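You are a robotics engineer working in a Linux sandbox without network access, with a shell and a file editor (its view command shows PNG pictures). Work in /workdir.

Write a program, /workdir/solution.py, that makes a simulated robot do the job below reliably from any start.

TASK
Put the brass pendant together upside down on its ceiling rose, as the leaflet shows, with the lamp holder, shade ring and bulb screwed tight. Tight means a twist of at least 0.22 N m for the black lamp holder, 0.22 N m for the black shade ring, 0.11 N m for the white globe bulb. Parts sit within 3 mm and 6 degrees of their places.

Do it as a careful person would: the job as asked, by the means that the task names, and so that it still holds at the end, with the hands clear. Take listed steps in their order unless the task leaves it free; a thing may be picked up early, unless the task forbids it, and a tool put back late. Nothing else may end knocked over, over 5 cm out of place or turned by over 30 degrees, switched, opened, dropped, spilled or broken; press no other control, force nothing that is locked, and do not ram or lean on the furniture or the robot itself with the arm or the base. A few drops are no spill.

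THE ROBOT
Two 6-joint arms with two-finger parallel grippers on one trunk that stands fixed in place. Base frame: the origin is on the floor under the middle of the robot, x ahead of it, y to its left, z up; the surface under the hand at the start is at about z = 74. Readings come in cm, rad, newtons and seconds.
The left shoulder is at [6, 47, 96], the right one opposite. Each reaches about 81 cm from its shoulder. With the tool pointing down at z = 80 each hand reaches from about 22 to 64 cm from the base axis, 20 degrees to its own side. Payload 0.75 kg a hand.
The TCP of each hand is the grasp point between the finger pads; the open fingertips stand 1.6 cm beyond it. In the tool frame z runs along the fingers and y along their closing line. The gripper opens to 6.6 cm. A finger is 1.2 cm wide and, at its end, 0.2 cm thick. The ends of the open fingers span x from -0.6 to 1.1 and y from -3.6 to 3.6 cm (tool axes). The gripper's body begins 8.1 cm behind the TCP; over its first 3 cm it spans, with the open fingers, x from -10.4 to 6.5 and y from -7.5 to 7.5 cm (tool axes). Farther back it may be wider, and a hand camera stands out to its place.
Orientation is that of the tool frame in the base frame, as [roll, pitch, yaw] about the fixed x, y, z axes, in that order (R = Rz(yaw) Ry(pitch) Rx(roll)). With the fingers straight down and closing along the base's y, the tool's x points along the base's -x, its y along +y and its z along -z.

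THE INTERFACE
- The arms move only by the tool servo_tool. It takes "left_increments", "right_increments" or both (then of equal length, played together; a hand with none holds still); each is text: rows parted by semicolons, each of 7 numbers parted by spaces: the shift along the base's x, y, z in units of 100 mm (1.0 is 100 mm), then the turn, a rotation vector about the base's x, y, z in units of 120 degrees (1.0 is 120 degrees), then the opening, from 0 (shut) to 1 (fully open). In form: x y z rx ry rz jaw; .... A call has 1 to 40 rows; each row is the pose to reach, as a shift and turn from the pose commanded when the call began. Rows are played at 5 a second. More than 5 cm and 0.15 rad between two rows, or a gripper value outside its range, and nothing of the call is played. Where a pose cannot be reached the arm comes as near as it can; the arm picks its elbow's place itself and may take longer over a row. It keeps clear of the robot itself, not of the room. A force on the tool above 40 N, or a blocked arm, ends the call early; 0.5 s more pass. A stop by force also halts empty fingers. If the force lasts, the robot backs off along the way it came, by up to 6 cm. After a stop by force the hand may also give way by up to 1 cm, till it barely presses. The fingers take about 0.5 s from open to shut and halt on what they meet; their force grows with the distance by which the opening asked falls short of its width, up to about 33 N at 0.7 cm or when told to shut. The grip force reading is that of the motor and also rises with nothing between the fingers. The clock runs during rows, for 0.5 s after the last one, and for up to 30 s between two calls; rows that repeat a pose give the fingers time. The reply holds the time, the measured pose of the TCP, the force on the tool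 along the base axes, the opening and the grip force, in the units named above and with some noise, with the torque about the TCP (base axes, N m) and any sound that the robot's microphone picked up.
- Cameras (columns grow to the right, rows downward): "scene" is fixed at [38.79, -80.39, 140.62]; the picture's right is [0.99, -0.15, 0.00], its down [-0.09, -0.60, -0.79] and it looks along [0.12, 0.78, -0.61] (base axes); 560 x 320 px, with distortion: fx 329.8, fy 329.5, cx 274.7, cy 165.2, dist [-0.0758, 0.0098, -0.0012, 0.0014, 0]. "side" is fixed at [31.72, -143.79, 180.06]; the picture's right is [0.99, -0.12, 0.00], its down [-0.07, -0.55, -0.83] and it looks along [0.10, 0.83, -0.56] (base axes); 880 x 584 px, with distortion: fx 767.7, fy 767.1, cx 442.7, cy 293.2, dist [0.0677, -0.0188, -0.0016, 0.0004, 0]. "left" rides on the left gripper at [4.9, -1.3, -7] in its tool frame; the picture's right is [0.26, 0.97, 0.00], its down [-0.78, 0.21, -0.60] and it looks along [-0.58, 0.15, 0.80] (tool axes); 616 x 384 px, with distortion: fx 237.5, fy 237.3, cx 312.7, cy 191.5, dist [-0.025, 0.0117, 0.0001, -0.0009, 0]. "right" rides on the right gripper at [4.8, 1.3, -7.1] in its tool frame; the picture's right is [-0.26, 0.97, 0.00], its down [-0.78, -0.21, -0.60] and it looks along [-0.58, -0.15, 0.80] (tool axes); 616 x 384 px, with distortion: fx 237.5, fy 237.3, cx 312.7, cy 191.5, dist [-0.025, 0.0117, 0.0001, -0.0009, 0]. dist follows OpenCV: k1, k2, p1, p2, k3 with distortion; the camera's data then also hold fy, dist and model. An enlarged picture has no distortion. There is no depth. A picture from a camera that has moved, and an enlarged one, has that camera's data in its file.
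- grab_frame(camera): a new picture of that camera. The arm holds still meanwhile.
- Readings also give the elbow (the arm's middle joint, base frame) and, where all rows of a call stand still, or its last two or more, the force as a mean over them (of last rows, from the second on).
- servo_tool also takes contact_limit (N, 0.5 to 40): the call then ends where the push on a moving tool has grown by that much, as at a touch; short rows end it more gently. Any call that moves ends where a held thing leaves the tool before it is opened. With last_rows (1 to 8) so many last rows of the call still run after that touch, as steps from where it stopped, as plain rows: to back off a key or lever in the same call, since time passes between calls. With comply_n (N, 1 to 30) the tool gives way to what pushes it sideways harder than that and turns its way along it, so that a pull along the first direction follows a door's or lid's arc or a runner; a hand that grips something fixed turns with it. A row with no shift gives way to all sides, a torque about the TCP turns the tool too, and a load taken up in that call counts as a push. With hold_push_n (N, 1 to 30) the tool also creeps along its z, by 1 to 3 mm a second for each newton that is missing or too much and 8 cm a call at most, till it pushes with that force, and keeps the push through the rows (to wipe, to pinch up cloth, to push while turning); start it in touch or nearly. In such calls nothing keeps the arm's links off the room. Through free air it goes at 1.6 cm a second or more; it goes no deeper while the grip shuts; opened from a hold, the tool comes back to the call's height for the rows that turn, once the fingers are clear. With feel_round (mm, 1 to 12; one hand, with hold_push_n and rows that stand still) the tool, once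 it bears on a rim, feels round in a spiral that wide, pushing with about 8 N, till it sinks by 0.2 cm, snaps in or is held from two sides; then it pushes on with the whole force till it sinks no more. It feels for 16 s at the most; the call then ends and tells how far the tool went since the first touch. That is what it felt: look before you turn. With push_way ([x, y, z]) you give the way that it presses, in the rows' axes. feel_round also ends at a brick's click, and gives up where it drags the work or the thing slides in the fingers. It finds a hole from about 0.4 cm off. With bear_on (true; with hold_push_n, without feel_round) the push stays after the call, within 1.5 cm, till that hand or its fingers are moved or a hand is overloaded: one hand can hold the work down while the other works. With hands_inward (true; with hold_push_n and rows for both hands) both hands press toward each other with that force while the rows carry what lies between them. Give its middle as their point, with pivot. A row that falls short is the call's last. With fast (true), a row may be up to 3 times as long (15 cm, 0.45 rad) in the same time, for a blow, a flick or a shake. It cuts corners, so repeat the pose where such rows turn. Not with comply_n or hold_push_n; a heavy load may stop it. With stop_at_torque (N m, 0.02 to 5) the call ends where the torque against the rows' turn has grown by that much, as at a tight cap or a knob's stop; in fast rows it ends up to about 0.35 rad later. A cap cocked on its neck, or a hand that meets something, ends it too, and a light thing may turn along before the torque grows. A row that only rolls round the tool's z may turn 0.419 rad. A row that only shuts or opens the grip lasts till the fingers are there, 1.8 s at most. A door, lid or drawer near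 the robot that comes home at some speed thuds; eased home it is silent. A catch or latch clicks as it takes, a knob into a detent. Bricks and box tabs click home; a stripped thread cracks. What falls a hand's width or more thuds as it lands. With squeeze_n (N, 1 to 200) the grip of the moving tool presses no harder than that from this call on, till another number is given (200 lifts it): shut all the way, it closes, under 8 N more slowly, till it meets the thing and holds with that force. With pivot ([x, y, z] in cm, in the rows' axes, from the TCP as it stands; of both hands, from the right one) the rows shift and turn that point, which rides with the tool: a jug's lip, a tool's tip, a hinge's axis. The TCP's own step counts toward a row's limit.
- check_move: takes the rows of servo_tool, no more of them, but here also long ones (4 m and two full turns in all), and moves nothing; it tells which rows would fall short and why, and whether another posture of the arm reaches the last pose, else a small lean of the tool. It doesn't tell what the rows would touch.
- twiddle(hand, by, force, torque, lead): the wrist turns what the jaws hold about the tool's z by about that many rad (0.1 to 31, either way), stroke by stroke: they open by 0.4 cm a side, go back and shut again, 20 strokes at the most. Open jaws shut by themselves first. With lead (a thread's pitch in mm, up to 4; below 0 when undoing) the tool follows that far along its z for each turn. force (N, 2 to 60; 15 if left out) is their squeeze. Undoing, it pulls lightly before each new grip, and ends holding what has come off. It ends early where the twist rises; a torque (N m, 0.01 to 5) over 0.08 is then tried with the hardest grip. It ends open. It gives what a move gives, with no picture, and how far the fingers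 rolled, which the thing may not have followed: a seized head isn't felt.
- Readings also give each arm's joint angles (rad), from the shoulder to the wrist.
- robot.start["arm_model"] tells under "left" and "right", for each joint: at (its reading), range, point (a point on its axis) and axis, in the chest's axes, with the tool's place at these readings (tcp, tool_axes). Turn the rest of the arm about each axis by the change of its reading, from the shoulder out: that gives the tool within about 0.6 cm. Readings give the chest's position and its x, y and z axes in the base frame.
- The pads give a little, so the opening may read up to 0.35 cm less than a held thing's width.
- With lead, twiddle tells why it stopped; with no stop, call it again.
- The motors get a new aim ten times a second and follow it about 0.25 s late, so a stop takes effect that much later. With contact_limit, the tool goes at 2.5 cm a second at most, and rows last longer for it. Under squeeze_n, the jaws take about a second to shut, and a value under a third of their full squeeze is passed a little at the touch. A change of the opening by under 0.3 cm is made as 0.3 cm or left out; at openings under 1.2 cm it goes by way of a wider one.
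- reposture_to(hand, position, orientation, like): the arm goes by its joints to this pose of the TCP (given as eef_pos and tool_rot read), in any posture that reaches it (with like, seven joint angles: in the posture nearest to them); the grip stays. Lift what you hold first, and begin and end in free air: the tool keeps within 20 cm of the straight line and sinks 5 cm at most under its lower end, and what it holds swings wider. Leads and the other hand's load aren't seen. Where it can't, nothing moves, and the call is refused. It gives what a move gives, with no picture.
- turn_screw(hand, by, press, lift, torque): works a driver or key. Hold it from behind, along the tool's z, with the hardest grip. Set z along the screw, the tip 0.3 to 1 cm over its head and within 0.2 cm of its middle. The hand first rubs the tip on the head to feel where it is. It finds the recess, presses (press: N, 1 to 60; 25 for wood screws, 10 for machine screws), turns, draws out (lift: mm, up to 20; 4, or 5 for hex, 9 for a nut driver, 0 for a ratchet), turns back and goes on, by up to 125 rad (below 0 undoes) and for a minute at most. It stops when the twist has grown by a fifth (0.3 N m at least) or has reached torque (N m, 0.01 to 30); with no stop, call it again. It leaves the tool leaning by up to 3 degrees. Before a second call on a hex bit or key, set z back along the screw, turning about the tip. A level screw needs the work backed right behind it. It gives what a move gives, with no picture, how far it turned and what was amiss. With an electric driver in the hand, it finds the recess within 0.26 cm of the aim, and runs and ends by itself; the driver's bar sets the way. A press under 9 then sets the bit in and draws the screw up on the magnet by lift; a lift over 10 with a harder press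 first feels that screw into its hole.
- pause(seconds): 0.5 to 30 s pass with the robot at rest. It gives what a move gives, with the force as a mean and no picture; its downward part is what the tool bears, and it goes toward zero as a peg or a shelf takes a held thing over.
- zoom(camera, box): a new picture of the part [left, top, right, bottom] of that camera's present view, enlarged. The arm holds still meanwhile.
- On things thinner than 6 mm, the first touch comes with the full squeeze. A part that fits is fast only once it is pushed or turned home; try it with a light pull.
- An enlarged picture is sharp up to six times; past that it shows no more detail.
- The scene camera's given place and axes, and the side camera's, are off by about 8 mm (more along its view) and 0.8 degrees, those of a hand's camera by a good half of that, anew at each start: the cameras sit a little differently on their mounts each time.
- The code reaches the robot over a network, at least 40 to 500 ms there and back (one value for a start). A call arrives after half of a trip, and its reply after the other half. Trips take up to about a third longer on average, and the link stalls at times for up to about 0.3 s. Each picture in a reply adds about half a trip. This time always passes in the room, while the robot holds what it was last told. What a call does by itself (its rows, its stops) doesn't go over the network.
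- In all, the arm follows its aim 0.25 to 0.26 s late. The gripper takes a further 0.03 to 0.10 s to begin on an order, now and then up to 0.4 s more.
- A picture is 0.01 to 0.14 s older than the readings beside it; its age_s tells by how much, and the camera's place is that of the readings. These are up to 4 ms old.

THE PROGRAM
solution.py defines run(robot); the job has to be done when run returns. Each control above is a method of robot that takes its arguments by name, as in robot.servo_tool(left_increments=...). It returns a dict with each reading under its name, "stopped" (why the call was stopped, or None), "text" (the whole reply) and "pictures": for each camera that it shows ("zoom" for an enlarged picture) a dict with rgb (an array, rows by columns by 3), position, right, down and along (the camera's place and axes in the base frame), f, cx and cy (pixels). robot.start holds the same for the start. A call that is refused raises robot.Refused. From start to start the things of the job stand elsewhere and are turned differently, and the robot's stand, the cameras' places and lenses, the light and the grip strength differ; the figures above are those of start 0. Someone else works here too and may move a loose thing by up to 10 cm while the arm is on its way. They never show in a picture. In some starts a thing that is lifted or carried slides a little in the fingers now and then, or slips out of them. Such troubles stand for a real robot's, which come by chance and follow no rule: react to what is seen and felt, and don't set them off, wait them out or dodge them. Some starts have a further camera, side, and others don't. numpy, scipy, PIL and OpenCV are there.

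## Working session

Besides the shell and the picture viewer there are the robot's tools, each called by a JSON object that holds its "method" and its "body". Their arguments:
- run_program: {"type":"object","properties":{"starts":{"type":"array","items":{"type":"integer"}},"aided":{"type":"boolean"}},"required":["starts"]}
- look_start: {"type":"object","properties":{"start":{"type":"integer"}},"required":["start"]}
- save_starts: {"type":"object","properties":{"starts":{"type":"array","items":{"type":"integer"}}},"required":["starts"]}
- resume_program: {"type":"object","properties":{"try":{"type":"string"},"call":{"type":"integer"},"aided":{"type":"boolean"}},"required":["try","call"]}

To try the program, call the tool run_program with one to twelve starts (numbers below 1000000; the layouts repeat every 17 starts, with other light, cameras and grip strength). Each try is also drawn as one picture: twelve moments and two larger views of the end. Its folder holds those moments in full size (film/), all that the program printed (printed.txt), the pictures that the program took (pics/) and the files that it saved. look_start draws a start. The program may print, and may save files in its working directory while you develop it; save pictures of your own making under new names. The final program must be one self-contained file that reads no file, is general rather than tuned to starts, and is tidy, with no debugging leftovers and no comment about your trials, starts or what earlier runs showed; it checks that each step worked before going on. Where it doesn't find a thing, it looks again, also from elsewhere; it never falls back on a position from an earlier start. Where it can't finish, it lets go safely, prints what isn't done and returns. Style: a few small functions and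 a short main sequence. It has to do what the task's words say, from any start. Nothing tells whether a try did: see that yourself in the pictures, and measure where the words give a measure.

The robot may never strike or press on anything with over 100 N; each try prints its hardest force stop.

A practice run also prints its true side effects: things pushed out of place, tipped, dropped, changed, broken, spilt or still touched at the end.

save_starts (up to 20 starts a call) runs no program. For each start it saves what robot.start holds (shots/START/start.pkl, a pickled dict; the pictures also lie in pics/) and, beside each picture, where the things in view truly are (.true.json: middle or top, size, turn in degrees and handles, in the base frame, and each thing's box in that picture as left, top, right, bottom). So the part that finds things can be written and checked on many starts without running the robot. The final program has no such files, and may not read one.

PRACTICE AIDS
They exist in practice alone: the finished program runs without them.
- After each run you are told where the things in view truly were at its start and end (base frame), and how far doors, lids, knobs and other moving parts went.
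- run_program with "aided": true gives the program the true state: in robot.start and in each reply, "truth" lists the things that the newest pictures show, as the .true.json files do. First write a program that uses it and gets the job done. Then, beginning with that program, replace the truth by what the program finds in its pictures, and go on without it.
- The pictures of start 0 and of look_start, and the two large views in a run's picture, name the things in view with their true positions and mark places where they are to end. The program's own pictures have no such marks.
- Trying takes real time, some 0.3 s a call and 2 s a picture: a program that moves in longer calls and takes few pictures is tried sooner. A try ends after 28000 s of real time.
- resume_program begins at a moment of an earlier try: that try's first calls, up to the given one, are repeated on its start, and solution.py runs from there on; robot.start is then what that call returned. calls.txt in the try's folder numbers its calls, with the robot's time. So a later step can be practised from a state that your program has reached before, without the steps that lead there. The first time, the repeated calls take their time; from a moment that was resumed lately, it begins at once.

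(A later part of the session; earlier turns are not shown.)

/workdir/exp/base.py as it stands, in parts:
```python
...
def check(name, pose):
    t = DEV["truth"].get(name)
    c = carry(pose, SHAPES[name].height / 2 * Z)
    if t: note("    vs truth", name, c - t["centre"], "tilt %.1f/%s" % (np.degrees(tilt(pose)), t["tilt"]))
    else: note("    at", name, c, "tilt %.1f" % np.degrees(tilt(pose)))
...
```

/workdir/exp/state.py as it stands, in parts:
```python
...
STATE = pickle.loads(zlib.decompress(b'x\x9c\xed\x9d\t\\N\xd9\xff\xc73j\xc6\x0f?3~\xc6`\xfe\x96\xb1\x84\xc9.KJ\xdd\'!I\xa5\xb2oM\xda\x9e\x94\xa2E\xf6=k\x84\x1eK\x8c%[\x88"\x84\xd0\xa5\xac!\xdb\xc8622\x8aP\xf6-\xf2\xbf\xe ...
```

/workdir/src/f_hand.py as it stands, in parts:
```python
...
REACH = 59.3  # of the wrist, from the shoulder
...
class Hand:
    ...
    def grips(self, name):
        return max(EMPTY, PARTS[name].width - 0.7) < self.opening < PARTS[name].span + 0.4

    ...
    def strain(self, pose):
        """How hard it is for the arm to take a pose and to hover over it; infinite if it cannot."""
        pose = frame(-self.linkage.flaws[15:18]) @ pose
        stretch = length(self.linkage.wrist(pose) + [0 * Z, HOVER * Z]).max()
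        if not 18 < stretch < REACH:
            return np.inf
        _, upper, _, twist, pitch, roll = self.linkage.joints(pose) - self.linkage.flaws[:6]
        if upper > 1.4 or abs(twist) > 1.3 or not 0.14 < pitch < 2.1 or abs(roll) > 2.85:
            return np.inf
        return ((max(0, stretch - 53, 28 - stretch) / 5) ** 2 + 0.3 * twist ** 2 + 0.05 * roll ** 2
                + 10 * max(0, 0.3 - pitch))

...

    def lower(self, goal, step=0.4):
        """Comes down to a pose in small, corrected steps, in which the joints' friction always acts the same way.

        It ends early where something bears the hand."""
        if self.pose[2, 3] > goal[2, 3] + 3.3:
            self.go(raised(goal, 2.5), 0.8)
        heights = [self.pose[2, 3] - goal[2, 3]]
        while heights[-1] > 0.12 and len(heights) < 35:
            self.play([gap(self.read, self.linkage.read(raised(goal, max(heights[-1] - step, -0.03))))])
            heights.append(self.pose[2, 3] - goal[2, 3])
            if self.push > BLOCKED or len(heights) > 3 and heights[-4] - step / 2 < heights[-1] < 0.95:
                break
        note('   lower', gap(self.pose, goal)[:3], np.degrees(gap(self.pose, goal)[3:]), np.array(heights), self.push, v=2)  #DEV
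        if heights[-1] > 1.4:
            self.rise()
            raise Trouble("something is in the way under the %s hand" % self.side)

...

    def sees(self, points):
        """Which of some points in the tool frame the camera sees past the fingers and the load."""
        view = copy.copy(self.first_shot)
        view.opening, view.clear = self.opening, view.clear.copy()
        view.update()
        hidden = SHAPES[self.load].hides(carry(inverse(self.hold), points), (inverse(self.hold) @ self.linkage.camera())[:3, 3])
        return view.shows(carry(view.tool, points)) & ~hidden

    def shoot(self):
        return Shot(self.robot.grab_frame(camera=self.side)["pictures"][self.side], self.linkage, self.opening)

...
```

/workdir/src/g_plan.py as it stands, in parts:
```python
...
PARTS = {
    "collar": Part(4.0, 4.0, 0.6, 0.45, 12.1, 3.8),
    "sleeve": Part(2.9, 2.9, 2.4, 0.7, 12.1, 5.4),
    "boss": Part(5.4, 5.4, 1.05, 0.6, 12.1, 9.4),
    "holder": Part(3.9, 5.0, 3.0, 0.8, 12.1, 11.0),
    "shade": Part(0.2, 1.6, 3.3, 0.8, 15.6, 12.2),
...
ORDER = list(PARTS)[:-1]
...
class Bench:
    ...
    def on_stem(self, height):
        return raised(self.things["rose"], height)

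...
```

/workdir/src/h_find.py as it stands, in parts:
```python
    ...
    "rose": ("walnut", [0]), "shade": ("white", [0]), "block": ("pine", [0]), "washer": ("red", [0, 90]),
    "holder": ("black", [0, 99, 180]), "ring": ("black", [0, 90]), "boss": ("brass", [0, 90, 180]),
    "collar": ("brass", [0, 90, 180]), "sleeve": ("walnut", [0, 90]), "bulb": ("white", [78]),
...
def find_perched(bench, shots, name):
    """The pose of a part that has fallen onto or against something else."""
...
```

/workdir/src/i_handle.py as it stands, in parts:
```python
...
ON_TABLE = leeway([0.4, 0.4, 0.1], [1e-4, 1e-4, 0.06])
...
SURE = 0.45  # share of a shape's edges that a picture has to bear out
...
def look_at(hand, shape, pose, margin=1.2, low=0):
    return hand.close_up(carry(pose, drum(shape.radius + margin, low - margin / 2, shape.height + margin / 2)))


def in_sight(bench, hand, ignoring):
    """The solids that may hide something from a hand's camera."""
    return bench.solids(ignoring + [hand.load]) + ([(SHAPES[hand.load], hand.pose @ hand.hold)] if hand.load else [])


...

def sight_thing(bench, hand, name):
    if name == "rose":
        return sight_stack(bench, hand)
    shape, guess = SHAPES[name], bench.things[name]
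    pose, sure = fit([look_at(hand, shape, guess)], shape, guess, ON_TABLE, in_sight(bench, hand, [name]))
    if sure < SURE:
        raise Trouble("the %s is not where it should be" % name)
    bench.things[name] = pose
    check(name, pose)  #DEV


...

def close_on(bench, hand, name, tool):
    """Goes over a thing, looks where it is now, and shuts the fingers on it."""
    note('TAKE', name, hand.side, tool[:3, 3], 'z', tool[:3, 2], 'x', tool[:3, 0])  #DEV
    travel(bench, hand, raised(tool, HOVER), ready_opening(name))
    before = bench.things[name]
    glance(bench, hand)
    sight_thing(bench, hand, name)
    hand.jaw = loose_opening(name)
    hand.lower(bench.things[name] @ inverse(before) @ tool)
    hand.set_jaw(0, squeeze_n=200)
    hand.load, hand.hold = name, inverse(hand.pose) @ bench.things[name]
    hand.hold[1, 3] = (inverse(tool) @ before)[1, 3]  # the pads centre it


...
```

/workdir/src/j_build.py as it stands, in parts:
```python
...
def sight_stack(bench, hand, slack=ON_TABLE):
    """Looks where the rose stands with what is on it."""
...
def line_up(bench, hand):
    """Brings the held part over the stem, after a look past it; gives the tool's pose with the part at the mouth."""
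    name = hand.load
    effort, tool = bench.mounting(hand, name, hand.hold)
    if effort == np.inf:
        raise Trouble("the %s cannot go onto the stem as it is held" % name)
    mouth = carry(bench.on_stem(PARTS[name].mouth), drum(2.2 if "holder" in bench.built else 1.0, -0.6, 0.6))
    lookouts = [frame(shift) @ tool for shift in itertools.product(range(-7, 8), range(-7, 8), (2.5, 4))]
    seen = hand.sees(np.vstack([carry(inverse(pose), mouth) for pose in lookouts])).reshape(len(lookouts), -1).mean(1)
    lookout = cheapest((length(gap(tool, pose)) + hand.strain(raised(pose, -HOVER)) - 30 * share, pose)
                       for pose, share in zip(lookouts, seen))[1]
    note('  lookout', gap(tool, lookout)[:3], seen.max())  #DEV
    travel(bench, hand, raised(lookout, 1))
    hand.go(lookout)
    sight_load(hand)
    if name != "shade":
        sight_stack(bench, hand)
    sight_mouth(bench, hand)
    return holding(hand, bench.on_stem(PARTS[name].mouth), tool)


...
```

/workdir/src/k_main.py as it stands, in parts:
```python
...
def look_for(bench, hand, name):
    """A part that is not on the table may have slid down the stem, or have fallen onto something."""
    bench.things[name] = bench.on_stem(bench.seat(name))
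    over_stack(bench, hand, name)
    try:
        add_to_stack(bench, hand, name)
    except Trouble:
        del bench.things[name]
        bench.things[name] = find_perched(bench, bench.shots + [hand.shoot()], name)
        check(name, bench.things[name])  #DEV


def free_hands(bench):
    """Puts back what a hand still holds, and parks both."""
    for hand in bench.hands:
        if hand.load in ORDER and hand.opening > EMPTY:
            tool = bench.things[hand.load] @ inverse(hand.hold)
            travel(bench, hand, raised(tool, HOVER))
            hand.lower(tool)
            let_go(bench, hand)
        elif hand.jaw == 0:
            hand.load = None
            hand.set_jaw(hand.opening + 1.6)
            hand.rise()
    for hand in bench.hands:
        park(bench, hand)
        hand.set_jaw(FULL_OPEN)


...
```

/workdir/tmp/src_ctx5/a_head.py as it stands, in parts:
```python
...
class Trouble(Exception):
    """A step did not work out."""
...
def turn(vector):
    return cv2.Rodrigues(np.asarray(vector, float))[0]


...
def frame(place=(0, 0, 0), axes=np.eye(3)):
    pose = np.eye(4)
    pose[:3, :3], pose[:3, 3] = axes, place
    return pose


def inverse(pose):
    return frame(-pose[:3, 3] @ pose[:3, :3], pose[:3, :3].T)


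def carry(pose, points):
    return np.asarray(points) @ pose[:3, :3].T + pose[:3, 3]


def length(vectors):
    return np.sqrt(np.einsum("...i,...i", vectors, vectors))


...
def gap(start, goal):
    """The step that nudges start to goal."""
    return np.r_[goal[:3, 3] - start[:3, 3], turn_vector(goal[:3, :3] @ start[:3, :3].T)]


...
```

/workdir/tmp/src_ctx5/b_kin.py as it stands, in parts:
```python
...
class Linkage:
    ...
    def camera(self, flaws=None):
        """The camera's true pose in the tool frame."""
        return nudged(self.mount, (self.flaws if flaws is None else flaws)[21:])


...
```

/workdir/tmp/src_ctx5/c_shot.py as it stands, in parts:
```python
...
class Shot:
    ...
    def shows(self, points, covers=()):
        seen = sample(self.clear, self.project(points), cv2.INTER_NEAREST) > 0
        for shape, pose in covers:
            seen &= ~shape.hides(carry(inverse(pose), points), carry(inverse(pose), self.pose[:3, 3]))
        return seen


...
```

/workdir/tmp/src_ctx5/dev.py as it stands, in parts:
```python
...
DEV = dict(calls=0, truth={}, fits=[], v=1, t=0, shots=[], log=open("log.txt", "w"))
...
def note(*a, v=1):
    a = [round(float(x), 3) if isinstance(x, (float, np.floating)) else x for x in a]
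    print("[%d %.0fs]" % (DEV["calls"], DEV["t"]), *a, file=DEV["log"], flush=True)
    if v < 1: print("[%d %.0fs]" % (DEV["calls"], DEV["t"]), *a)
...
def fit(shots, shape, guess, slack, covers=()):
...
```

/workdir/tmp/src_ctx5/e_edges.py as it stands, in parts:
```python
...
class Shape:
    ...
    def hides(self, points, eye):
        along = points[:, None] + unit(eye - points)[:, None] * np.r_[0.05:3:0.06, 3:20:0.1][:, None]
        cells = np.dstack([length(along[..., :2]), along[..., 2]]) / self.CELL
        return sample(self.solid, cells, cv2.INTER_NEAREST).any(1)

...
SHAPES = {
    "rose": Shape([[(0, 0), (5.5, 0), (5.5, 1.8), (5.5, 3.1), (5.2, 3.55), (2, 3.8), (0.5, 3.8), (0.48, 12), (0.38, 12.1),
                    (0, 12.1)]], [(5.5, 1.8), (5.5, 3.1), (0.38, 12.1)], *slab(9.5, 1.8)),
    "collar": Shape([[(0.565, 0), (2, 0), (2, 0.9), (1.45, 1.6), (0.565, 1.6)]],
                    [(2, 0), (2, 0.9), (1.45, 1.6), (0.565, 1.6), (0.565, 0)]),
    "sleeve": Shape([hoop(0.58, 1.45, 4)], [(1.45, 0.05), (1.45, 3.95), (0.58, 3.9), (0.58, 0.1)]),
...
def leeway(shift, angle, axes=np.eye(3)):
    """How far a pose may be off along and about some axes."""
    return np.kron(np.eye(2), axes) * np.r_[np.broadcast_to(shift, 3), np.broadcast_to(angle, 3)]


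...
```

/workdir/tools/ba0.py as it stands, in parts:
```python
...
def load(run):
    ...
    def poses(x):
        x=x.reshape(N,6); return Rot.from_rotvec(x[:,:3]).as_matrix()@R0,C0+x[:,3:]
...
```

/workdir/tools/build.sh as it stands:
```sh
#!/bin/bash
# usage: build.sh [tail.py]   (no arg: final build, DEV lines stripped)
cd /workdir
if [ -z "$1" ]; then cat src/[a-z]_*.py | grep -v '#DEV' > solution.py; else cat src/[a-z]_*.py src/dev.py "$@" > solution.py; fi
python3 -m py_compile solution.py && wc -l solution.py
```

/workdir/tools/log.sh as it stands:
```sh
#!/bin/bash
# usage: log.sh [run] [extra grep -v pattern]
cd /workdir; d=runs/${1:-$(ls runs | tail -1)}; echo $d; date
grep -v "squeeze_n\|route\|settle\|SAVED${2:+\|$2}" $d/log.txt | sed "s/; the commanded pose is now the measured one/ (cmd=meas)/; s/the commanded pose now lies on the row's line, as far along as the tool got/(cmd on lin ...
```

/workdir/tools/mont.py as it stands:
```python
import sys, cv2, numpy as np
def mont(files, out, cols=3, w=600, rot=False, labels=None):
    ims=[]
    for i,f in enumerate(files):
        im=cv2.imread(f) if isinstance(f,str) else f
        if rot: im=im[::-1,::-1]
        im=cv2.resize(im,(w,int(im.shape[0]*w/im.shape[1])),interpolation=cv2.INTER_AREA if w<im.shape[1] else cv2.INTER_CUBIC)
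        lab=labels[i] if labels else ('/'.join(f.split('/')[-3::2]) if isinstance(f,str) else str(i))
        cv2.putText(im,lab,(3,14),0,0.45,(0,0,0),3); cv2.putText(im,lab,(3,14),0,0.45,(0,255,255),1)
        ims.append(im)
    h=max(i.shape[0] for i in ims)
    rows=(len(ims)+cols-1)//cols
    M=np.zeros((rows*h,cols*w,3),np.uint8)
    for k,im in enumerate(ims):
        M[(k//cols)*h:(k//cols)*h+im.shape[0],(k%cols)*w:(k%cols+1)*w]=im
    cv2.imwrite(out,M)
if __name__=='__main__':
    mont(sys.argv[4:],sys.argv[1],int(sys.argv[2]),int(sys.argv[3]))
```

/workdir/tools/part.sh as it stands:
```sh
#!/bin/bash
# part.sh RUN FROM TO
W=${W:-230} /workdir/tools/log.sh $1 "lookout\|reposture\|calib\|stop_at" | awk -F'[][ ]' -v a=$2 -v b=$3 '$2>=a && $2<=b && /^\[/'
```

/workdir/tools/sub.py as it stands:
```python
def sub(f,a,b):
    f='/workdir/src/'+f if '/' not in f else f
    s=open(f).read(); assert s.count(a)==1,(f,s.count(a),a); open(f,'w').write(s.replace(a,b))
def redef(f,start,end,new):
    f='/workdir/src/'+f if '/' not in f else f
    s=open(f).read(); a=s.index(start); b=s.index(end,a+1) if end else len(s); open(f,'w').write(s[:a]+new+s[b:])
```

```bash
cd /workdir && bash tools/part.sh 031_start70 1076 1235 | grep -v "vs truth \(leaflet\|block\|bulb\|boss\|sleeve\|collar\|washer\|holder\|shade\)\|route" | cut -c1-250 | head -60; grep "tight" runs/031_start70/log.txt | cut -c1-400
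```

```text
[1076 1824s] hold [0.4 0.01 1.86] [0.54 1.3 ] 5.1
[1076 1824s] vs truth ring [-0.01 0.13 0.01] tilt 1.2/1
[1076 1824s] MOUNT ring
[1079 1832s] > right {} ['heard: thud'] [49.29, -25.72, 95.15] F [-8.0, -3.9, -2.4] M [0.11, -0.12, -0.03] open 5.59 0.1
[1081 1837s] > pause right {'seconds': 3} [49.44, -25.68, 95.2] F [-7.0, -2.3, -1.9] M [0.0, -0.14, 0.02] open 0.0 25.3
[1081 1837s] DROPPED [ 49.39 -25.59 95.11] ring [48.8, -29.4, 93.7] yaw -96.0 tilt 1
[1081 1837s] TROUBLE the ring slipped out of the fingers
[1134 1927s] vs truth rose [-0.2 -0.17 0.05] tilt 0.0/0
[1134 1927s] vs truth ring [ -3.03 -23.08 -19.1 ] tilt 0.0/1
[1134 1927s] FETCH ring 0.143
[1134 1927s] TAKE ring right [ 46.02 -52.5 75.8 ] z [ 0. 0. -1.] x [-1. 0.07 -0. ]
[1138 1960s] vs truth ring [ -3.02 -23.09 -19.07] tilt 0.0/1
[1145 1966s] lower [-0.22 0.05 -0.06] [-0.09 0.67 0.21] [2.5 2.03 1.64 1.23 0.65 0.24 0.06] 1.6
[1149 1970s] hold [0.43 0.01 1.86] [0.93 0.86] 5.25
[1149 1970s] vs truth ring [-0.06 0.07 -0. ] tilt 1.6/180
[1149 1970s] MOUNT ring
[1153 1977s] hold [0.44 0.02 1.8 ] [0.6 0.52] 5.25
[1153 1977s] vs truth ring [ 0.02 -0. 0.01] tilt 0.5/179
[1154 1977s] vs truth rose [-0.06 0.04 0.01] tilt 0.0/0
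[1155 1977s] vs truth rose [-0. 0.04 -0.01] tilt 0.0/0
[1169 1990s] lower [0.04 0.02 0.09] [ 0.15 -0.13 0.15] [ 2.53 2.48 1.86 1.85 1.52 1.23 1.09 0.88 0.72 0.67 0.39 0.23 -0.09] 1.8
[1169 1990s] depth [-0.04 -0.02 -0.84] [-2.2, -1.9, 1.8] ring [50.2, -21.5, 89.3] yaw 67.0 tilt 179 | rose [50.2, -21.5, 80.0] yaw -179.0 tilt 0
[1170 1993s] down [-0.02 -0.03 -0.15] [-2.0, -2.1, 2.0] ring [50.2, -21.6, 88.4] yaw 67.0 tilt 178 | rose [50.2, -21.5, 80.0] yaw -179.0 tilt 0
[1174 1996s] seated ring 0.823 1.0 [-0.03 0.04 -0.53] 0.636
[1174 1996s] vs truth ring [-0.03 0.07 0.01] tilt 0.6/180
[1174 1996s] TROUBLE the ring does not sit on the stem
[1223 2076s] vs truth rose [-0.15 -0.15 0.05] tilt 0.0/0
[1226 2111s] seated ring 0.825 0.964 [ 0.08 0.2 -0.6 ] 0.534
[1226 2111s] vs truth ring [-0.06 0.05 0. ] tilt 0.5/180
[1227 2111s] vs truth ring [-0.06 0.02 -0.04] tilt 1.8/180
[1227 2111s] FETCH ring 1.873
[1227 2111s] TAKE ring right [ 50.19 -21.23 89.31] z [-0.03 0. -1. ] x [-0.04 -1. 0. ]
[1231 2135s] vs truth ring [-0.09 0.04 -0.04] tilt 1.8/180
[767 1312s]   tight [0.19, 0.22, 0.28, 0.35, 0.4, 0.46] [ 50.22 -21.41  89.04] [-0.7, -1.5, 13.1] holder [50.2, -21.5, 87.3] yaw -173.0 tilt 0 | holder [50.2, -21.5, 87.3] yaw -173.0 tilt 0 | rose [50.2, -21.5, 80.0] yaw -179.0 tilt 0
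```

View /workdir/runs/031_start70/film.png

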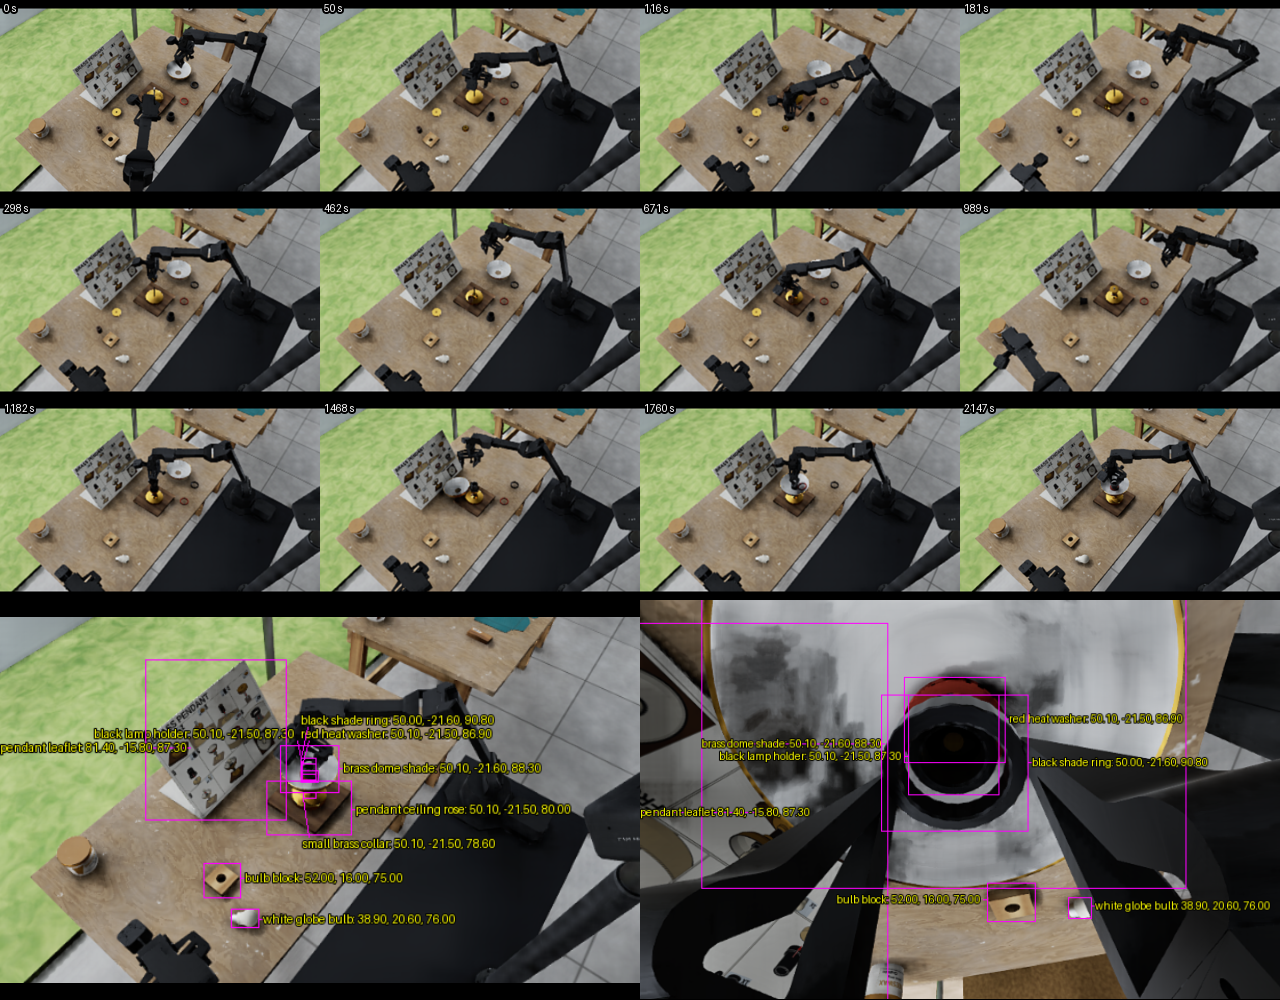

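```bash
cd /workdir && cat tools/sub.py && cat tools/state.py && cat tools/plan2.sh && cp -r src tmp/src_ctx6 && python3 - <<'EOF'
import sys; sys.path.insert(0,'tools')
from sub import sub, redef
sub('src/f_hand.py', '''                + 10 * max(0, 0.3 - pitch))''', '''                + 10 * max(0, 0.3 - pitch, stretch - REACH + 0.8))''')
sub('src/f_hand.py', '''    def sees(self, points):
        """Which of some points in the tool frame the camera sees past the fingers and the load."""
''', '''    def sees(self, points, poses):
        """The share of some points that the camera would see past the fingers and the load, from each of some poses."""
''')
sub('src/f_hand.py', '''        hidden = SHAPES[self.load].hides(carry(inverse(self.hold), points), (inverse(self.hold) @ self.linkage.camera())[:3, 3])
        return view.shows(carry(view.tool, points)) & ~hidden
''', '''        load = [(SHAPES[self.load], view.tool @ self.hold)]
        return [view.shows(carry(view.tool @ inverse(pose), points), load).mean() for pose in poses]
''')
sub('src/j_build.py', '''    seen = hand.sees(np.vstack([carry(inverse(pose), mouth) for pose in lookouts])).reshape(len(lookouts), -1).mean(1)
''', '')
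sub('src/j_build.py', '''for pose, share in zip(lookouts, seen))[1]
    note('  lookout', gap(tool, lookout)[:3], seen.max())  #DEV''', '''for pose, share in zip(lookouts, hand.sees(mouth, lookouts)))[1]
    note('  lookout', gap(tool, lookout)[:3])  #DEV''')
sub('src/h_find.py', '"ring": ("black", [0, 90])', '"ring": ("black", [0, 90, 180])')
sub('src/k_main.py', '''        bench.things[name] = find_perched(bench, bench.shots + [hand.shoot()], name)
''', '''        pose = find_perched(bench, bench.shots + [hand.shoot()], name)
        if name == "ring" and length(gap(pose, bench.on_stem(PARTS[name].seat))[:3]) < 0.5:
            pose = pose @ frame(SHAPES[name].height * Z, turn(np.pi * X))  # only upside down does it slide past its thread
        bench.things[name] = pose
''')
EOF
tools/build.sh exp/base.py
```

```text
def sub(f,a,b):
    f='/workdir/src/'+f if '/' not in f else f
    s=open(f).read(); assert s.count(a)==1,(f,s.count(a),a); open(f,'w').write(s.replace(a,b))
def redef(f,start,end,new):
    f='/workdir/src/'+f if '/' not in f else f
    s=open(f).read(); a=s.index(start); b=s.index(end,a+1) if end else len(s); open(f,'w').write(s[:a]+new+s[b:])
import sys,pickle,zlib
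d=pickle.load(open(f'/workdir/runs/{sys.argv[1]}/dev.pkl','rb'))['saves']
if len(sys.argv)<3: print({k:(v['bench']['built'][-1:],v['bench']['tight'][-1:],[h[1] for h in v['hands']]) for k,v in d.items()}); sys.exit()
s=d[int(sys.argv[2])]; s['call']=int(sys.argv[2])
open('/workdir/exp/state.py','w').write('import zlib\nSTATE = pickle.loads(zlib.decompress(%r))\n'%zlib.compress(pickle.dumps(s)))
#!/bin/bash
cd /workdir; OMP_NUM_THREADS=1 python3 tools/plantest.py "range(9)" > tmp/p1.txt 2>&1 & OMP_NUM_THREADS=1 python3 tools/plantest.py "range(9,17)" > tmp/p2.txt 2>&1; wait; cat tmp/p1.txt tmp/p2.txt | sed 's/  */ /g' | cut -c1-200
1782 solution.py
```

```bash
cd /workdir && time bash tools/plan2.sh; python3 tools/state.py 027_start70; sed -n '1170,1180p' runs/031_start70/calls.txt | cut -c1-140
```

```text
0 track [ 42.4 -11.4 74. ] ['washer']
 wash:R0 rose:L40 coll:L40 slee:L40 boss:R0 hold:R40 shad:R0 wash:R0 ring:R0 bulb:L-31 6s
1 coll:L40 slee:R22 boss:R22 hold:R40 shad:R0 wash:R0 ring:R0 bulb:L-8 bulb:R-31 6s
2 coll:R12 slee:L22 slee:R0 boss:L45 boss:R0 hold:R0 shad:R0 wash:R0 ring:R0 bulb:L0 bulb:R-33 6s
3 coll:L31 coll:R0 slee:R0 boss:R22 hold:R22 shad:R0 wash:R0 ring:R0 bulb:L0 bulb:R-33 6s
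4 coll:L22 coll:R0 slee:R12 boss:L0 boss:R0 hold:R31 shad:R0 wash:R0 ring:R0 bulb:L0 bulb:R-33 7s
5 track [ 41.2 -10.2 74. ] ['washer']
 wash:R0 rose:L31 coll:L31 slee:L31 boss:L31 hold:L31 shad:R0 wash:R0 ring:R0 bulb:L-33 6s
6 rose:R-12 coll:L12 coll:R0 slee:R12 boss:R-31 hold:L0 hold:R0 shad:R0 wash:R-12 ring:R0 bulb:L22 bulb:R-29 8s
7 track [ 42.4 -11.4 74. ] ['washer']
 wash:R0 rose:R22 coll:L0 coll:R12 slee:R31 boss:L40 hold:R40 shad:R0 wash:R0 ring:R0 bulb:L22 bulb:R-31 8s
8 rose:R12 coll:L31 slee:R31 boss:L31 hold:L-31 shad:R0 wash:R-12 ring:R0 bulb:L-33 6s
9 track [40. -9. 74.02] ['washer']
 wash:R0 rose:R12 coll:R12 slee:L31 boss:L31 hold:L31 shad:R0 wash:R0 ring:R0 bulb:L-20 6s
10 track [36.4 -6.6 74.01] ['sleeve']
 slee:R0 rose:L31 coll:L-22 slee:R0 boss:L22 hold:R22 shad:R0 wash:R0 ring:R0 bulb:L-16 6s
11 rose:L22 coll:L22 slee:L12 boss:L-12 hold:L12 shad:R0 wash:R0 ring:R0 bulb:L-40 4s
12 rose:R0 coll:L-22 slee:L-22 boss:L22 hold:L22 shad:R0 wash:R0 ring:R0 bulb:L-40 5s
13 coll:R22 slee:L12 slee:R0 boss:R22 hold:R12 shad:R0 wash:R0 ring:R-12 bulb:L-16 5s
14 track [35.2 -5.4 74.02] ['sleeve']
 slee:L0 rose:L31 coll:L12 slee:L12 boss:L22 hold:L-22 shad:R0 wash:R-12 ring:R0 bulb:L-40 6s
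15 rose:R0 coll:L-22 slee:L22 boss:L-22 hold:L22 shad:R0 wash:R0 ring:R-12 bulb:R-40 5s
16 track [35.2 -5.4 74.01] ['boss', 'washer']
 boss:L0 track [35.2 -5.4 74.01] ['washer']
 wash:R0 rose:R31 coll:L12 slee:L12 boss:R22 hold:L22 shad:R0 wash:R0 ring:R0 bulb:L-31 7s
{54: ([], [], [None, None]), 98: (['collar'], [], [None, None]), 175: (['sleeve'], [], [None, None]), 243: (['boss'], [], [None, None]), 281: (['holder'], [], [None, None]), 362: (['holder'], ['holder'], [None, None]), 408: (['shade'], ['holder'], [None, None]), 451: (['washer'], ['holder'], [None, None]), 490: (['ring'], ['holder'], [None, None]), 555: (['ring'], ['ring'], [None, None]), 631: (['bulb'], ['ring'], [None, None]), 694: (['bulb'], ['bulb'], [None, None])}
1170 1992.7 s servo_tool
1171 1994.1 s servo_tool
1172 1995.5 s servo_tool
1173 1996.5 s servo_tool
1174 1996.6 s zoom
1175 1998.2 s servo_tool
1176 2001.5 s servo_tool
1177 2002.7 s servo_tool
1178 2006.1 s servo_tool
1179 2006.2 s grab_frame
1180 2008.4 s servo_tool
real	1m0.591s
user	1m43.192s
sys	0m0.383s
```

```bash
cd /workdir && python3 tools/state.py 027_start70 451 && cat >> exp/state.py <<'EOF'
STATE['call'] = 1174; RELOOK = True
ORDER[:] = ORDER[:-1]
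EOF
tools/build.sh exp/state.py exp/base.py
```

```text
1786 solution.py
```

{"method": "resume_program", "body": {"try": "031_start70", "call": 1174, "aided": true}}

```text
start 70: the program ran to its end; ended at 2856 s after 498 calls; force stops 0; side effects: none; picture: runs/032_start70/film.png
truly, at the start (base frame, cm): pendant ceiling rose middle [50.2, -21.4, 80.0], turned -178.0 degrees; small brass collar middle [41.4, -1.9, 74.8], turned -153.0 degrees; walnut sleeve middle [61.2, 15.7, 76.0], turned 124.0 degrees; wide brass boss middle [61.8, 0.6, 74.8], turned -96.0 degrees; brass dome shade middle [51.1, -49.3, 76.1], turned 81.0 degrees; red heat washer middle [34.5, -31.7, 74.4], turned -105.0 degrees; black lamp holder middle [34.1, -16.6, 76.3], turned -78.0 degrees; black shade ring middle [36.4, -46.8, 74.6], turned -70.0 degrees; white globe bulb middle [38.9, 20.6, 76.0], turned 85.0 degrees; bulb block middle [52.0, 16.0, 75.0], turned -90.0 degrees
truly, at the end (base frame, cm): pendant ceiling rose middle [49.7, -21.8, 80.0], turned -180.0 degrees; small brass collar middle [49.6, -21.8, 78.6], turned 172.0 degrees; walnut sleeve middle [49.6, -21.8, 81.4], turned -8.0 degrees; wide brass boss middle [49.7, -21.7, 84.2], turned -90.0 degrees; brass dome shade middle [49.6, -21.8, 88.3], turned 114.0 degrees; red heat washer middle [49.6, -21.8, 86.9], turned -80.0 degrees; black lamp holder middle [49.7, -21.8, 87.3], turned 177.0 degrees; black shade ring middle [49.7, -21.8, 87.9], turned 170.0 degrees; white globe bulb middle [38.9, 20.6, 76.0], turned 85.0 degrees
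Setback: the ring is not where it should be
Setback: the ring does not sit on the stem
Setback: the ring is not where it should be
Not done: the bulb is not tight
```

```bash
cd /workdir; python3 tools/brief.py 032 | cut -c1-300; bash tools/part.sh 032_start70 1174 1700 | grep -v "vs truth \(leaflet\|block\|bulb\|boss\|sleeve\|collar\|washer\|holder\|shade\|rose\)\|route\|SAVED\|regrip\|squeeze" | cut -c1-200 | head -90
```

```text
== 032_start70 S(0.83 1.00 z-0.54)
1229 ring:R40
1262 ring:R-40
!! 1267 the ring is not where it should be
1317 ring:R-40
1348 ring:R0 d[0.07 -0.04 -0.7] S(0.81 1.00 z-0.53)
!! 1391 the ring does not sit on the stem S(0.82 0.96 z-0.57)
1442 ring:R40
!! 1475 the ring is not where it should be
1527 ring:R-40
1560 ring:R0 d[0.07 0.03 -0.64] r1 5 r2 10 r3 15 r1 19 r0 T[.26 .33 .32 .35 .28 -.01 .06 .25 .37 .39 .43] F[1.2 -0.2 9.8] yaw -180.0
[1228 2116s] seated ring 0.83 1.0 [ 0.13 0.12 -0.54] 0.529
[1228 2116s] vs truth ring [-0.1 0.09 0.06] tilt 0.5/180
[1229 2116s] vs truth ring [-0.06 0.08 -0.02] tilt 178.7/180
[1229 2116s] FETCH ring inf
[1229 2116s] handy right 90.0 inf None
[1229 2116s] handy right 90.0 inf None
[1229 2116s] handy right 90.0 14.057 [ 34.34 -33.49 76.7 ]
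[1229 2116s] TAKE ring right [ 49.59 -21.47 89.12] z [ 0.64 0.05 -0.77] x [-0.76 -0.07 -0.64]
[1233 2141s] vs truth ring [ 0.01 0.07 -0.02] tilt 178.7/180
[1243 2150s] lower [-0.01 -0.12 -0.11] [-0.1 -0.19 -0.21] [3.73 2.82 2.33 2.04 2.13 1.7 1.32 0.88 0.49 0.11] 2.2
[1247 2154s] hold [0.02 0.02 0.8 ] [40.97 0.21] 5.28
[1247 2154s] vs truth ring [0.01 0.07 0.03] tilt 179.1/180
[1252 2163s] hold [-0.03 0.08 0.83] [39.99 0.15] 5.28
[1252 2163s] vs truth ring [0.05 0.18 0. ] tilt 91.0/91
[1259 2170s] lower [ 0.01 -0. -0.09] [ 0.1 -0.25 0.14] [2.3 1.91 1.51 1.13 0.74 0.38 0.09] 8.6
[1262 2172s] vs truth ring [0.02 0.1 0.02] tilt 90.0/90
[1262 2172s] FETCH ring 10.607
[1262 2172s] handy right 0.0 0.862 [ 34. -34.2 74. ]
[1262 2172s] TAKE ring right [ 33.07 -32.4 77.44] z [ 0.36 -0.53 -0.77] x [ 0.43 -0.63 0.64]
[1267 2183s] TROUBLE the ring is not where it should be
[1317 2266s] vs truth ring [-0.03 0. -0.01] tilt 90.0/90
[1317 2266s] FETCH ring 10.564
[1317 2266s] handy right 0.0 0.964 [ 34. -33. 74.]
[1317 2266s] TAKE ring right [ 34.12 -34.11 77.41] z [-0.36 0.53 -0.77] x [-0.43 0.64 0.64]
[1321 2301s] vs truth ring [ 0.03 0.1 -0.02] tilt 90.0/90
[1328 2308s] lower [-0.05 0.02 -0.1 ] [0.1 0.08 0.23] [2.49 2.18 1.72 1.34 0.9 0.51 0.1 ] 2.8
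[1331 2310s] hold [0.7 0.03 1.5 ] [-48.9 0.53] 5.2
[1331 2310s] vs truth ring [0.11 0.03 0.15] tilt 88.7/90
[1336 2319s] hold [0.84 0.02 1.32] [-49.86 0.44] 5.2
[1336 2319s] vs truth ring [-0.08 0.44 0.23] tilt 1.7/178
[1344 2326s] lower [ 0.02 0.14 -0.37] [0.61 0.17 0.2 ] [2.43 2.06 1.63 1.25 0.85 0.45 0.38 0.37] 26.3
[1348 2330s] vs truth ring [ 0.04 0.08 -0.03] tilt 0.0/180
[1348 2330s] FETCH ring 0.167
[1348 2330s] TAKE ring right [ 34.39 -33.42 75.87] z [-0. -0. -1.] x [-1. 0.01 -0. ]
[1352 2338s] vs truth ring [-0.04 0.07 -0.03] tilt 0.0/180
[1359 2344s] lower [-0.27 -0.04 -0.09] [-0.18 0.43 0.23] [2.61 2.07 1.55 1.19 0.77 0.38 0.09] 2.0
[1362 2347s] hold [ 0.5 -0.01 1.86] [1.19 0.91] 5.12
[1362 2347s] vs truth ring [-0.05 0.12 0.01] tilt 1.5/179
[1362 2347s] MOUNT ring
[1366 2354s] hold [0.48 0.02 1.84] [0.93 0.79] 5.12
[1366 2354s] vs truth ring [0.02 0.13 0.03] tilt 1.0/178
[1386 2370s] lower [-0.07 0.04 -0.05] [ 0.04 -0.08 0.07] [3.09 2.73 2.53 2.53 2.53 2.53 2.62 2.54 2.35 2.13 2.01 1.65 1.56 1.31 1.08 0.73 0.62 0.05] 2.7
[1386 2370s] depth [ 0.07 -0.04 -0.7 ] [2.5, 0.5, 2.7] ring [50.1, -21.6, 89.4] yaw -20.0 tilt 179 | rose [50.0, -21.6, 80.0] yaw -179.0 tilt 0
[1387 2373s] down [-0.01 0.03 0.04] [0.7, -0.6, 2.2] ring [50.0, -21.6, 88.6] yaw -20.0 tilt 179 | rose [50.0, -21.6, 80.0] yaw -179.0 tilt 0
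[1391 2376s] seated ring 0.807 1.0 [-0.01 0.02 -0.53] 0.74
[1391 2376s] vs truth ring [0.02 0.1 0.03] tilt 0.7/180
[1391 2376s] TROUBLE the ring does not sit on the stem
[1441 2483s] seated ring 0.825 0.964 [ 0.09 -0.01 -0.57] 0.541
[1441 2483s] vs truth ring [-0.05 0.11 0.03] tilt 0.5/180
[1442 2483s] vs truth ring [-0.01 0.09 -0.05] tilt 178.4/180
[1442 2483s] FETCH ring inf
[1442 2483s] handy right 90.0 inf None
[1442 2483s] handy right 90.0 inf None
[1442 2483s] handy right 90.0 13.666 [ 38.44 -37.32 76.7 ]
[1442 2483s] TAKE ring right [ 49.44 -21.58 89.09] z [ 0.64 0.08 -0.77] x [-0.76 -0.08 -0.64]
[1446 2510s] vs truth ring [ 0.06 0.1 -0.05] tilt 178.4/180
[1456 2519s] lower [-0.01 -0.16 -0.11] [-0.12 -0.07 -0.27] [3.75 2.84 2.34 2.26 1.97 1.65 1.17 0.68 0.45 0.11] 1.3
[1460 2522s] hold [0.01 0.06 0.77] [39.03 -0.42] 5.28
[1460 2522s] vs truth ring [0.05 0.09 0.03] tilt 179.0/180
[1465 2533s] hold [0.02 0. 0.85] [39.65 -0.46] 5.28
[1465 2533s] vs truth ring [-0.01 0.08 -0.01] tilt 89.2/89
[1472 2539s] lower [ 0.02 -0. -0.08] [ 0.04 0.03 -0.18] [2.57 2.17 1.71 1.27 0.89 0.46 0.08] 3.2
[1475 2542s] TROUBLE the ring is not where it should be
[1527 2633s] vs truth ring [-0.05 0.02 -0.01] tilt 90.0/90
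[1527 2633s] FETCH ring 10.455
[1527 2633s] handy right 0.0 0.722 [ 37.6 -39. 74. ]
[1527 2633s] TAKE ring right [ 37.93 -39.67 77.41] z [-0.38 0.52 -0.77] x [-0.45 0.62 0.64]
[1531 2668s] vs truth ring [ 0.06 0.09 -0.01] tilt 90.0/90
[1539 2675s] lower [-0.27 0.1 0.03] [-0.01 0.6 0.14] [ 2.49 2.01 1.67 1.31 0.85 0.5 0.14 -0.03] 1.7
[1542 2678s] hold [0.95 0.04 1.63] [-50.36 0.12] 5.28
[1542 2678s] vs truth ring [0.06 0.12 0.01] tilt 91.0/91
[1547 2689s] hold [1. 0.11 1.57] [-48.99 0.19] 5.28
[1547 2689s] vs truth ring [-0.06 0. 0.16] tilt 1.5/1
[1556 2697s] lower [-0.14 0.03 -0.15] [-0.09 -0.09 0.68] [2.5 2.11 1.72 1.19 0.78 0.29 0.19 0.18 0.15] 12.7
[1560 2701s] vs truth ring [-0.04 0.05 0.06] tilt 0.0/0
[1560 2701s] FETCH ring 0.084
[1560 2701s] TAKE ring right [ 38. -38.92 75.86] z [-0. 0. -1.] x [-0.99 -0.13 -0. ]
[1565 2711s] vs truth ring [-0.04 0.12 0.07] tilt 0.0/0
[1572 2718s] lower [ 0.15 0.05 -0.06] [ 0.07 -0.01 -0.23] [2.31 1.82 1.5 1.17 0.83 0.54 0.06] 2.3
[1575 2720s] hold [-0.02 0.02 1.78] [1.26 1.03] 5.28
[1575 2720s] vs truth ring [-0.03 0.12 0.06] tilt 1.0/1
[1575 2720s] MOUNT ring
[1579 2727s] hold [0.02 0. 1.86] [1.31 0.97] 5.28
[1579 2727s] vs truth ring [-0. 0.14 0.06] tilt 0.5/1
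[1595 2740s] lower [-0.06 -0.03 -0.11] [-0.07 0.11 0.11] [2.87 2.71 2.61 2.34 2. 1.56 1.54 1.42 1.29 1.17 0.93 0.48 0.25 0.11] 3.9
[1595 2740s] depth [ 0.07 0.03 -0.64] [1.0, -0.3, 3.9] ring [49.8, -21.7, 89.5] yaw -179.0 tilt 1 | rose [49.7, -21.7, 80.0] yaw -179.0 tilt 0
[1596 2742s] down [-0.04 -0.05 -0.12] [-5.3, -2.9, 2.1] ring [49.7, -21.7, 88.5] yaw -179.0 tilt 0 | rose [49.7, -21.7, 80.0] yaw -179.0 tilt 0
[1600 2746s] seated ring 0.746 0.914 [-0.02 -0.02 0.02] 0.034
[1600 2746s] vs truth ring [-0.03 0.06 -0.03] tilt 0.0/0
[1603 2750s] seated ring 0.747 0.941 [-0.04 -0.02 0.04] 0.04
```

```bash
cd /workdir && ls runs/032_start70/fit_126* runs/032_start70/fit_147* ; python3 tools/mont.py tmp/m.png 2 616 runs/032_start70/fit_1262* runs/032_start70/fit_1267* runs/032_start70/fit_1475* runs/032_start70/fit_1531*; grep "tight\|stroke" runs/032_start70/log.txt | cut -c1-330
```

```text
runs/032_start70/fit_1262_ring_4.jpg
runs/032_start70/fit_1267_ring_5.jpg
runs/032_start70/fit_1475_ring_20.jpg
[1620 2773s]   stroke 4.992 0.015 [ 49.69 -21.64  89.93] ring [49.7, -21.7, 88.3] yaw -101.0 tilt 0 | rose [49.7, -21.7, 80.0] yaw -179.0 tilt 0
[1629 2792s]   stroke 9.98 0.102 [ 49.66 -21.64  89.86] ring [49.7, -21.7, 88.2] yaw -26.0 tilt 0 | rose [49.7, -21.7, 80.0] yaw -179.0 tilt 0
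[1639 2811s]   stroke 14.972 0.018 [ 49.72 -21.54  89.49] ring [49.7, -21.8, 88.0] yaw 50.0 tilt 0 | rose [49.7, -21.8, 80.0] yaw -180.0 tilt 0
[1647 2828s]   stroke 18.957 -0.186 [ 49.66 -21.71  89.26] ring [49.7, -21.8, 87.9] yaw -179.0 tilt 0 | rose [49.7, -21.8, 80.0] yaw -180.0 tilt 0
[1665 2846s]   tight [0.26, 0.33, 0.32, 0.35, 0.28, -0.01, 0.06, 0.25, 0.37, 0.39, 0.43] [ 49.55 -21.7   88.99] [1.2, -0.2, 9.8] ring [49.7, -21.8, 87.9] yaw 170.0 tilt 0 | holder [49.7, -21.8, 87.3] yaw 178.0 tilt 0 | rose [49.7, -21.8, 80.0] yaw -180.0 tilt 0
```

View /workdir/tmp/m.png

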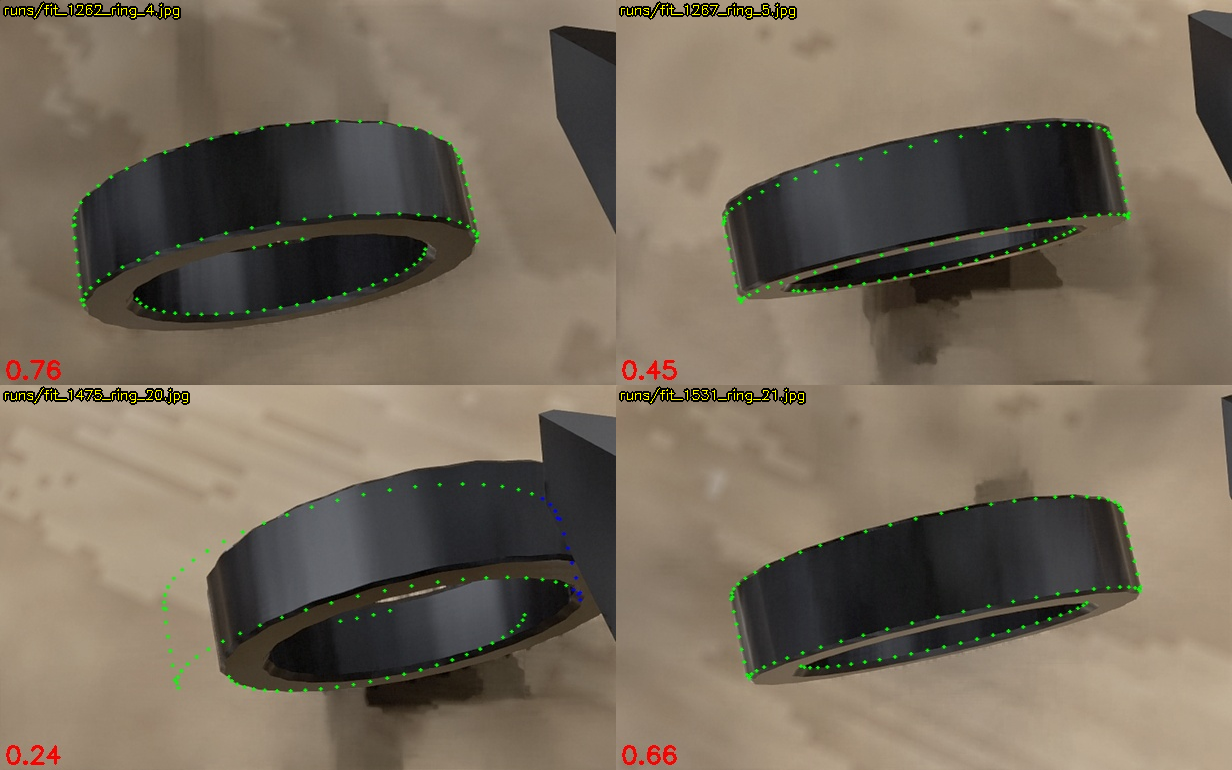

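```bash
cd /workdir && python3 - <<'EOF'
import sys; sys.path.insert(0,'tools')
from sub import sub, redef
redef('i_handle.py', 'def sight_thing(', 'def close_on(', '''def recognise(shot, name, guess, slack, covers=()):
    """The pose of a part that a picture has to show near a guess."""
    for widening in (1, 2.5):
        pose, sure = fit([shot], SHAPES[name], guess, widening * slack, covers)
        if sure > SURE:
            check(name, pose)  #DEV
            return pose
    raise Trouble("the %s is not where it should be" % name)


def sight_thing(bench, hand, name):
    if name == "rose":
        return sight_stack(bench, hand)
    guess = bench.things[name]
    bench.things[name] = recognise(look_at(hand, SHAPES[name], guess), name, guess, ON_TABLE, in_sight(bench, hand, [name]))


def sight_load(hand):
    """Measures how the held part sits in the fingers."""
    name, tool = hand.load, hand.pose
    if not hand.grips(name):
        raise Trouble("the fingers do not hold the %s" % name)
    guess = tool @ hand.hold
    slack = leeway([0.2, 0.1, 0.2], [0.06 if name == "shade" else 0.03, 0.08, 0.03], tool[:3, :3])
    slack[:3, 3:] = np.cross(slack[3:, 3:].T, guess[:3, 3] - carry(tool, Z)).T
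    hand.hold = inverse(tool) @ recognise(look_at(hand, SHAPES[name], guess, 0.7), name, guess, slack)
    note('  hold', hand.hold[:3, 3], np.degrees(np.arcsin(hand.hold[:2, 2])), hand.opening)  #DEV


''')
sub('f_hand.py', 'def lower(self, goal, step=0.4):', 'def lower(self, goal, step=0.4, margin=1.4):')
sub('f_hand.py', 'It ends early where something bears the hand."""', 'It ends early where something bears the hand, which has to be within a margin over the goal."""')
sub('f_hand.py', 'if heights[-1] > 1.4:', 'if heights[-1] > margin:')
sub('k_main.py', 'hand.lower(tool)', 'hand.lower(tool, margin=np.inf)')
EOF
tools/build.sh exp/base.py; cat tools/brief.py | head -40
```

```text
1783 solution.py
import sys,re,glob,os
# compact digest of run logs
for d in sorted(sum((glob.glob('/workdir/runs/'+a+'*') for a in sys.argv[1:]),[])):
    if not os.path.exists(d+'/log.txt'): continue
    print('\n==',os.path.basename(d),end='')
    for l in open(d+'/log.txt'):
        m=re.match(r'\[(\d+) (\d+)s\] *(\S+) (.*)',l.strip())
        if not m and 'SAVED' in l: continue
        if not m: print('\n',l.strip()[:150],end=''); continue
        c,t,k,r=m.groups(); r=re.sub(r' +',' ',r).replace('[ ','[').replace(' ]',']'); v=re.findall(r'\[[^\[\]]*\]',r)
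        f=lambda s:[float(x) for x in re.split(r'[ ,]+',s.strip('[] '))]
        if k=='TAKE':
            import math; w=r.split(); print('\n%s %s:%s%d'%(c,w[0],w[1][0].upper(),round(-math.degrees(math.asin(f(v[2])[2])))),end='')
        elif k=='TROUBLE': print('\n!!',c,r,end='')
        elif k=='depth': print(' d'+v[0],end='')
        elif k=='regrip': print(' r%s'%r.split()[-1]+(v[0] if max(map(abs,f(v[0])))>.25 else ''),end='')
        elif k=='slid': print(' slid',r.split(' rose')[0],end='')
        elif k=='down': print(' dn%.2f'%f(v[0])[2] if abs(f(v[0])[2])>.25 else '',end='')
        elif k=='seated': w=r.split(); print(' S(%.2f %.2f z%.2f)'%(float(w[1]),float(w[2]),f(v[0])[2]) if float(w[1])<.66 or float(w[2])<.3 or abs(f(v[0])[2])>.2 else '',end='')
        elif k=='stroke': print(' %.0f'%float(r.split()[0]),end='')
        elif k=='tight': print(' T'+v[0].replace(',','').replace('0.','.'),'F'+v[2].replace(',',''),'yaw',re.findall(r'yaw (\S+)',r)[-1],end='')
        elif k=='>' and 'STOP' in r and 'torque' not in r: print(' <<'+r[r.index('STOP'):][:70]+'>>',end='')
        elif k=='>' and 'feel' in r: print(' feel',end='')
        elif k=='vs':
            e=f(v[0])
            if max(map(abs,e))>0.6 and 'leaflet' not in r: print(' ERR',r.split()[1],v[0],end='')
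        elif k.isupper() and k not in('FETCH','MOUNT','SAVED'): print(' {%s %s}'%(k,r[:80]),end='')
print()
```

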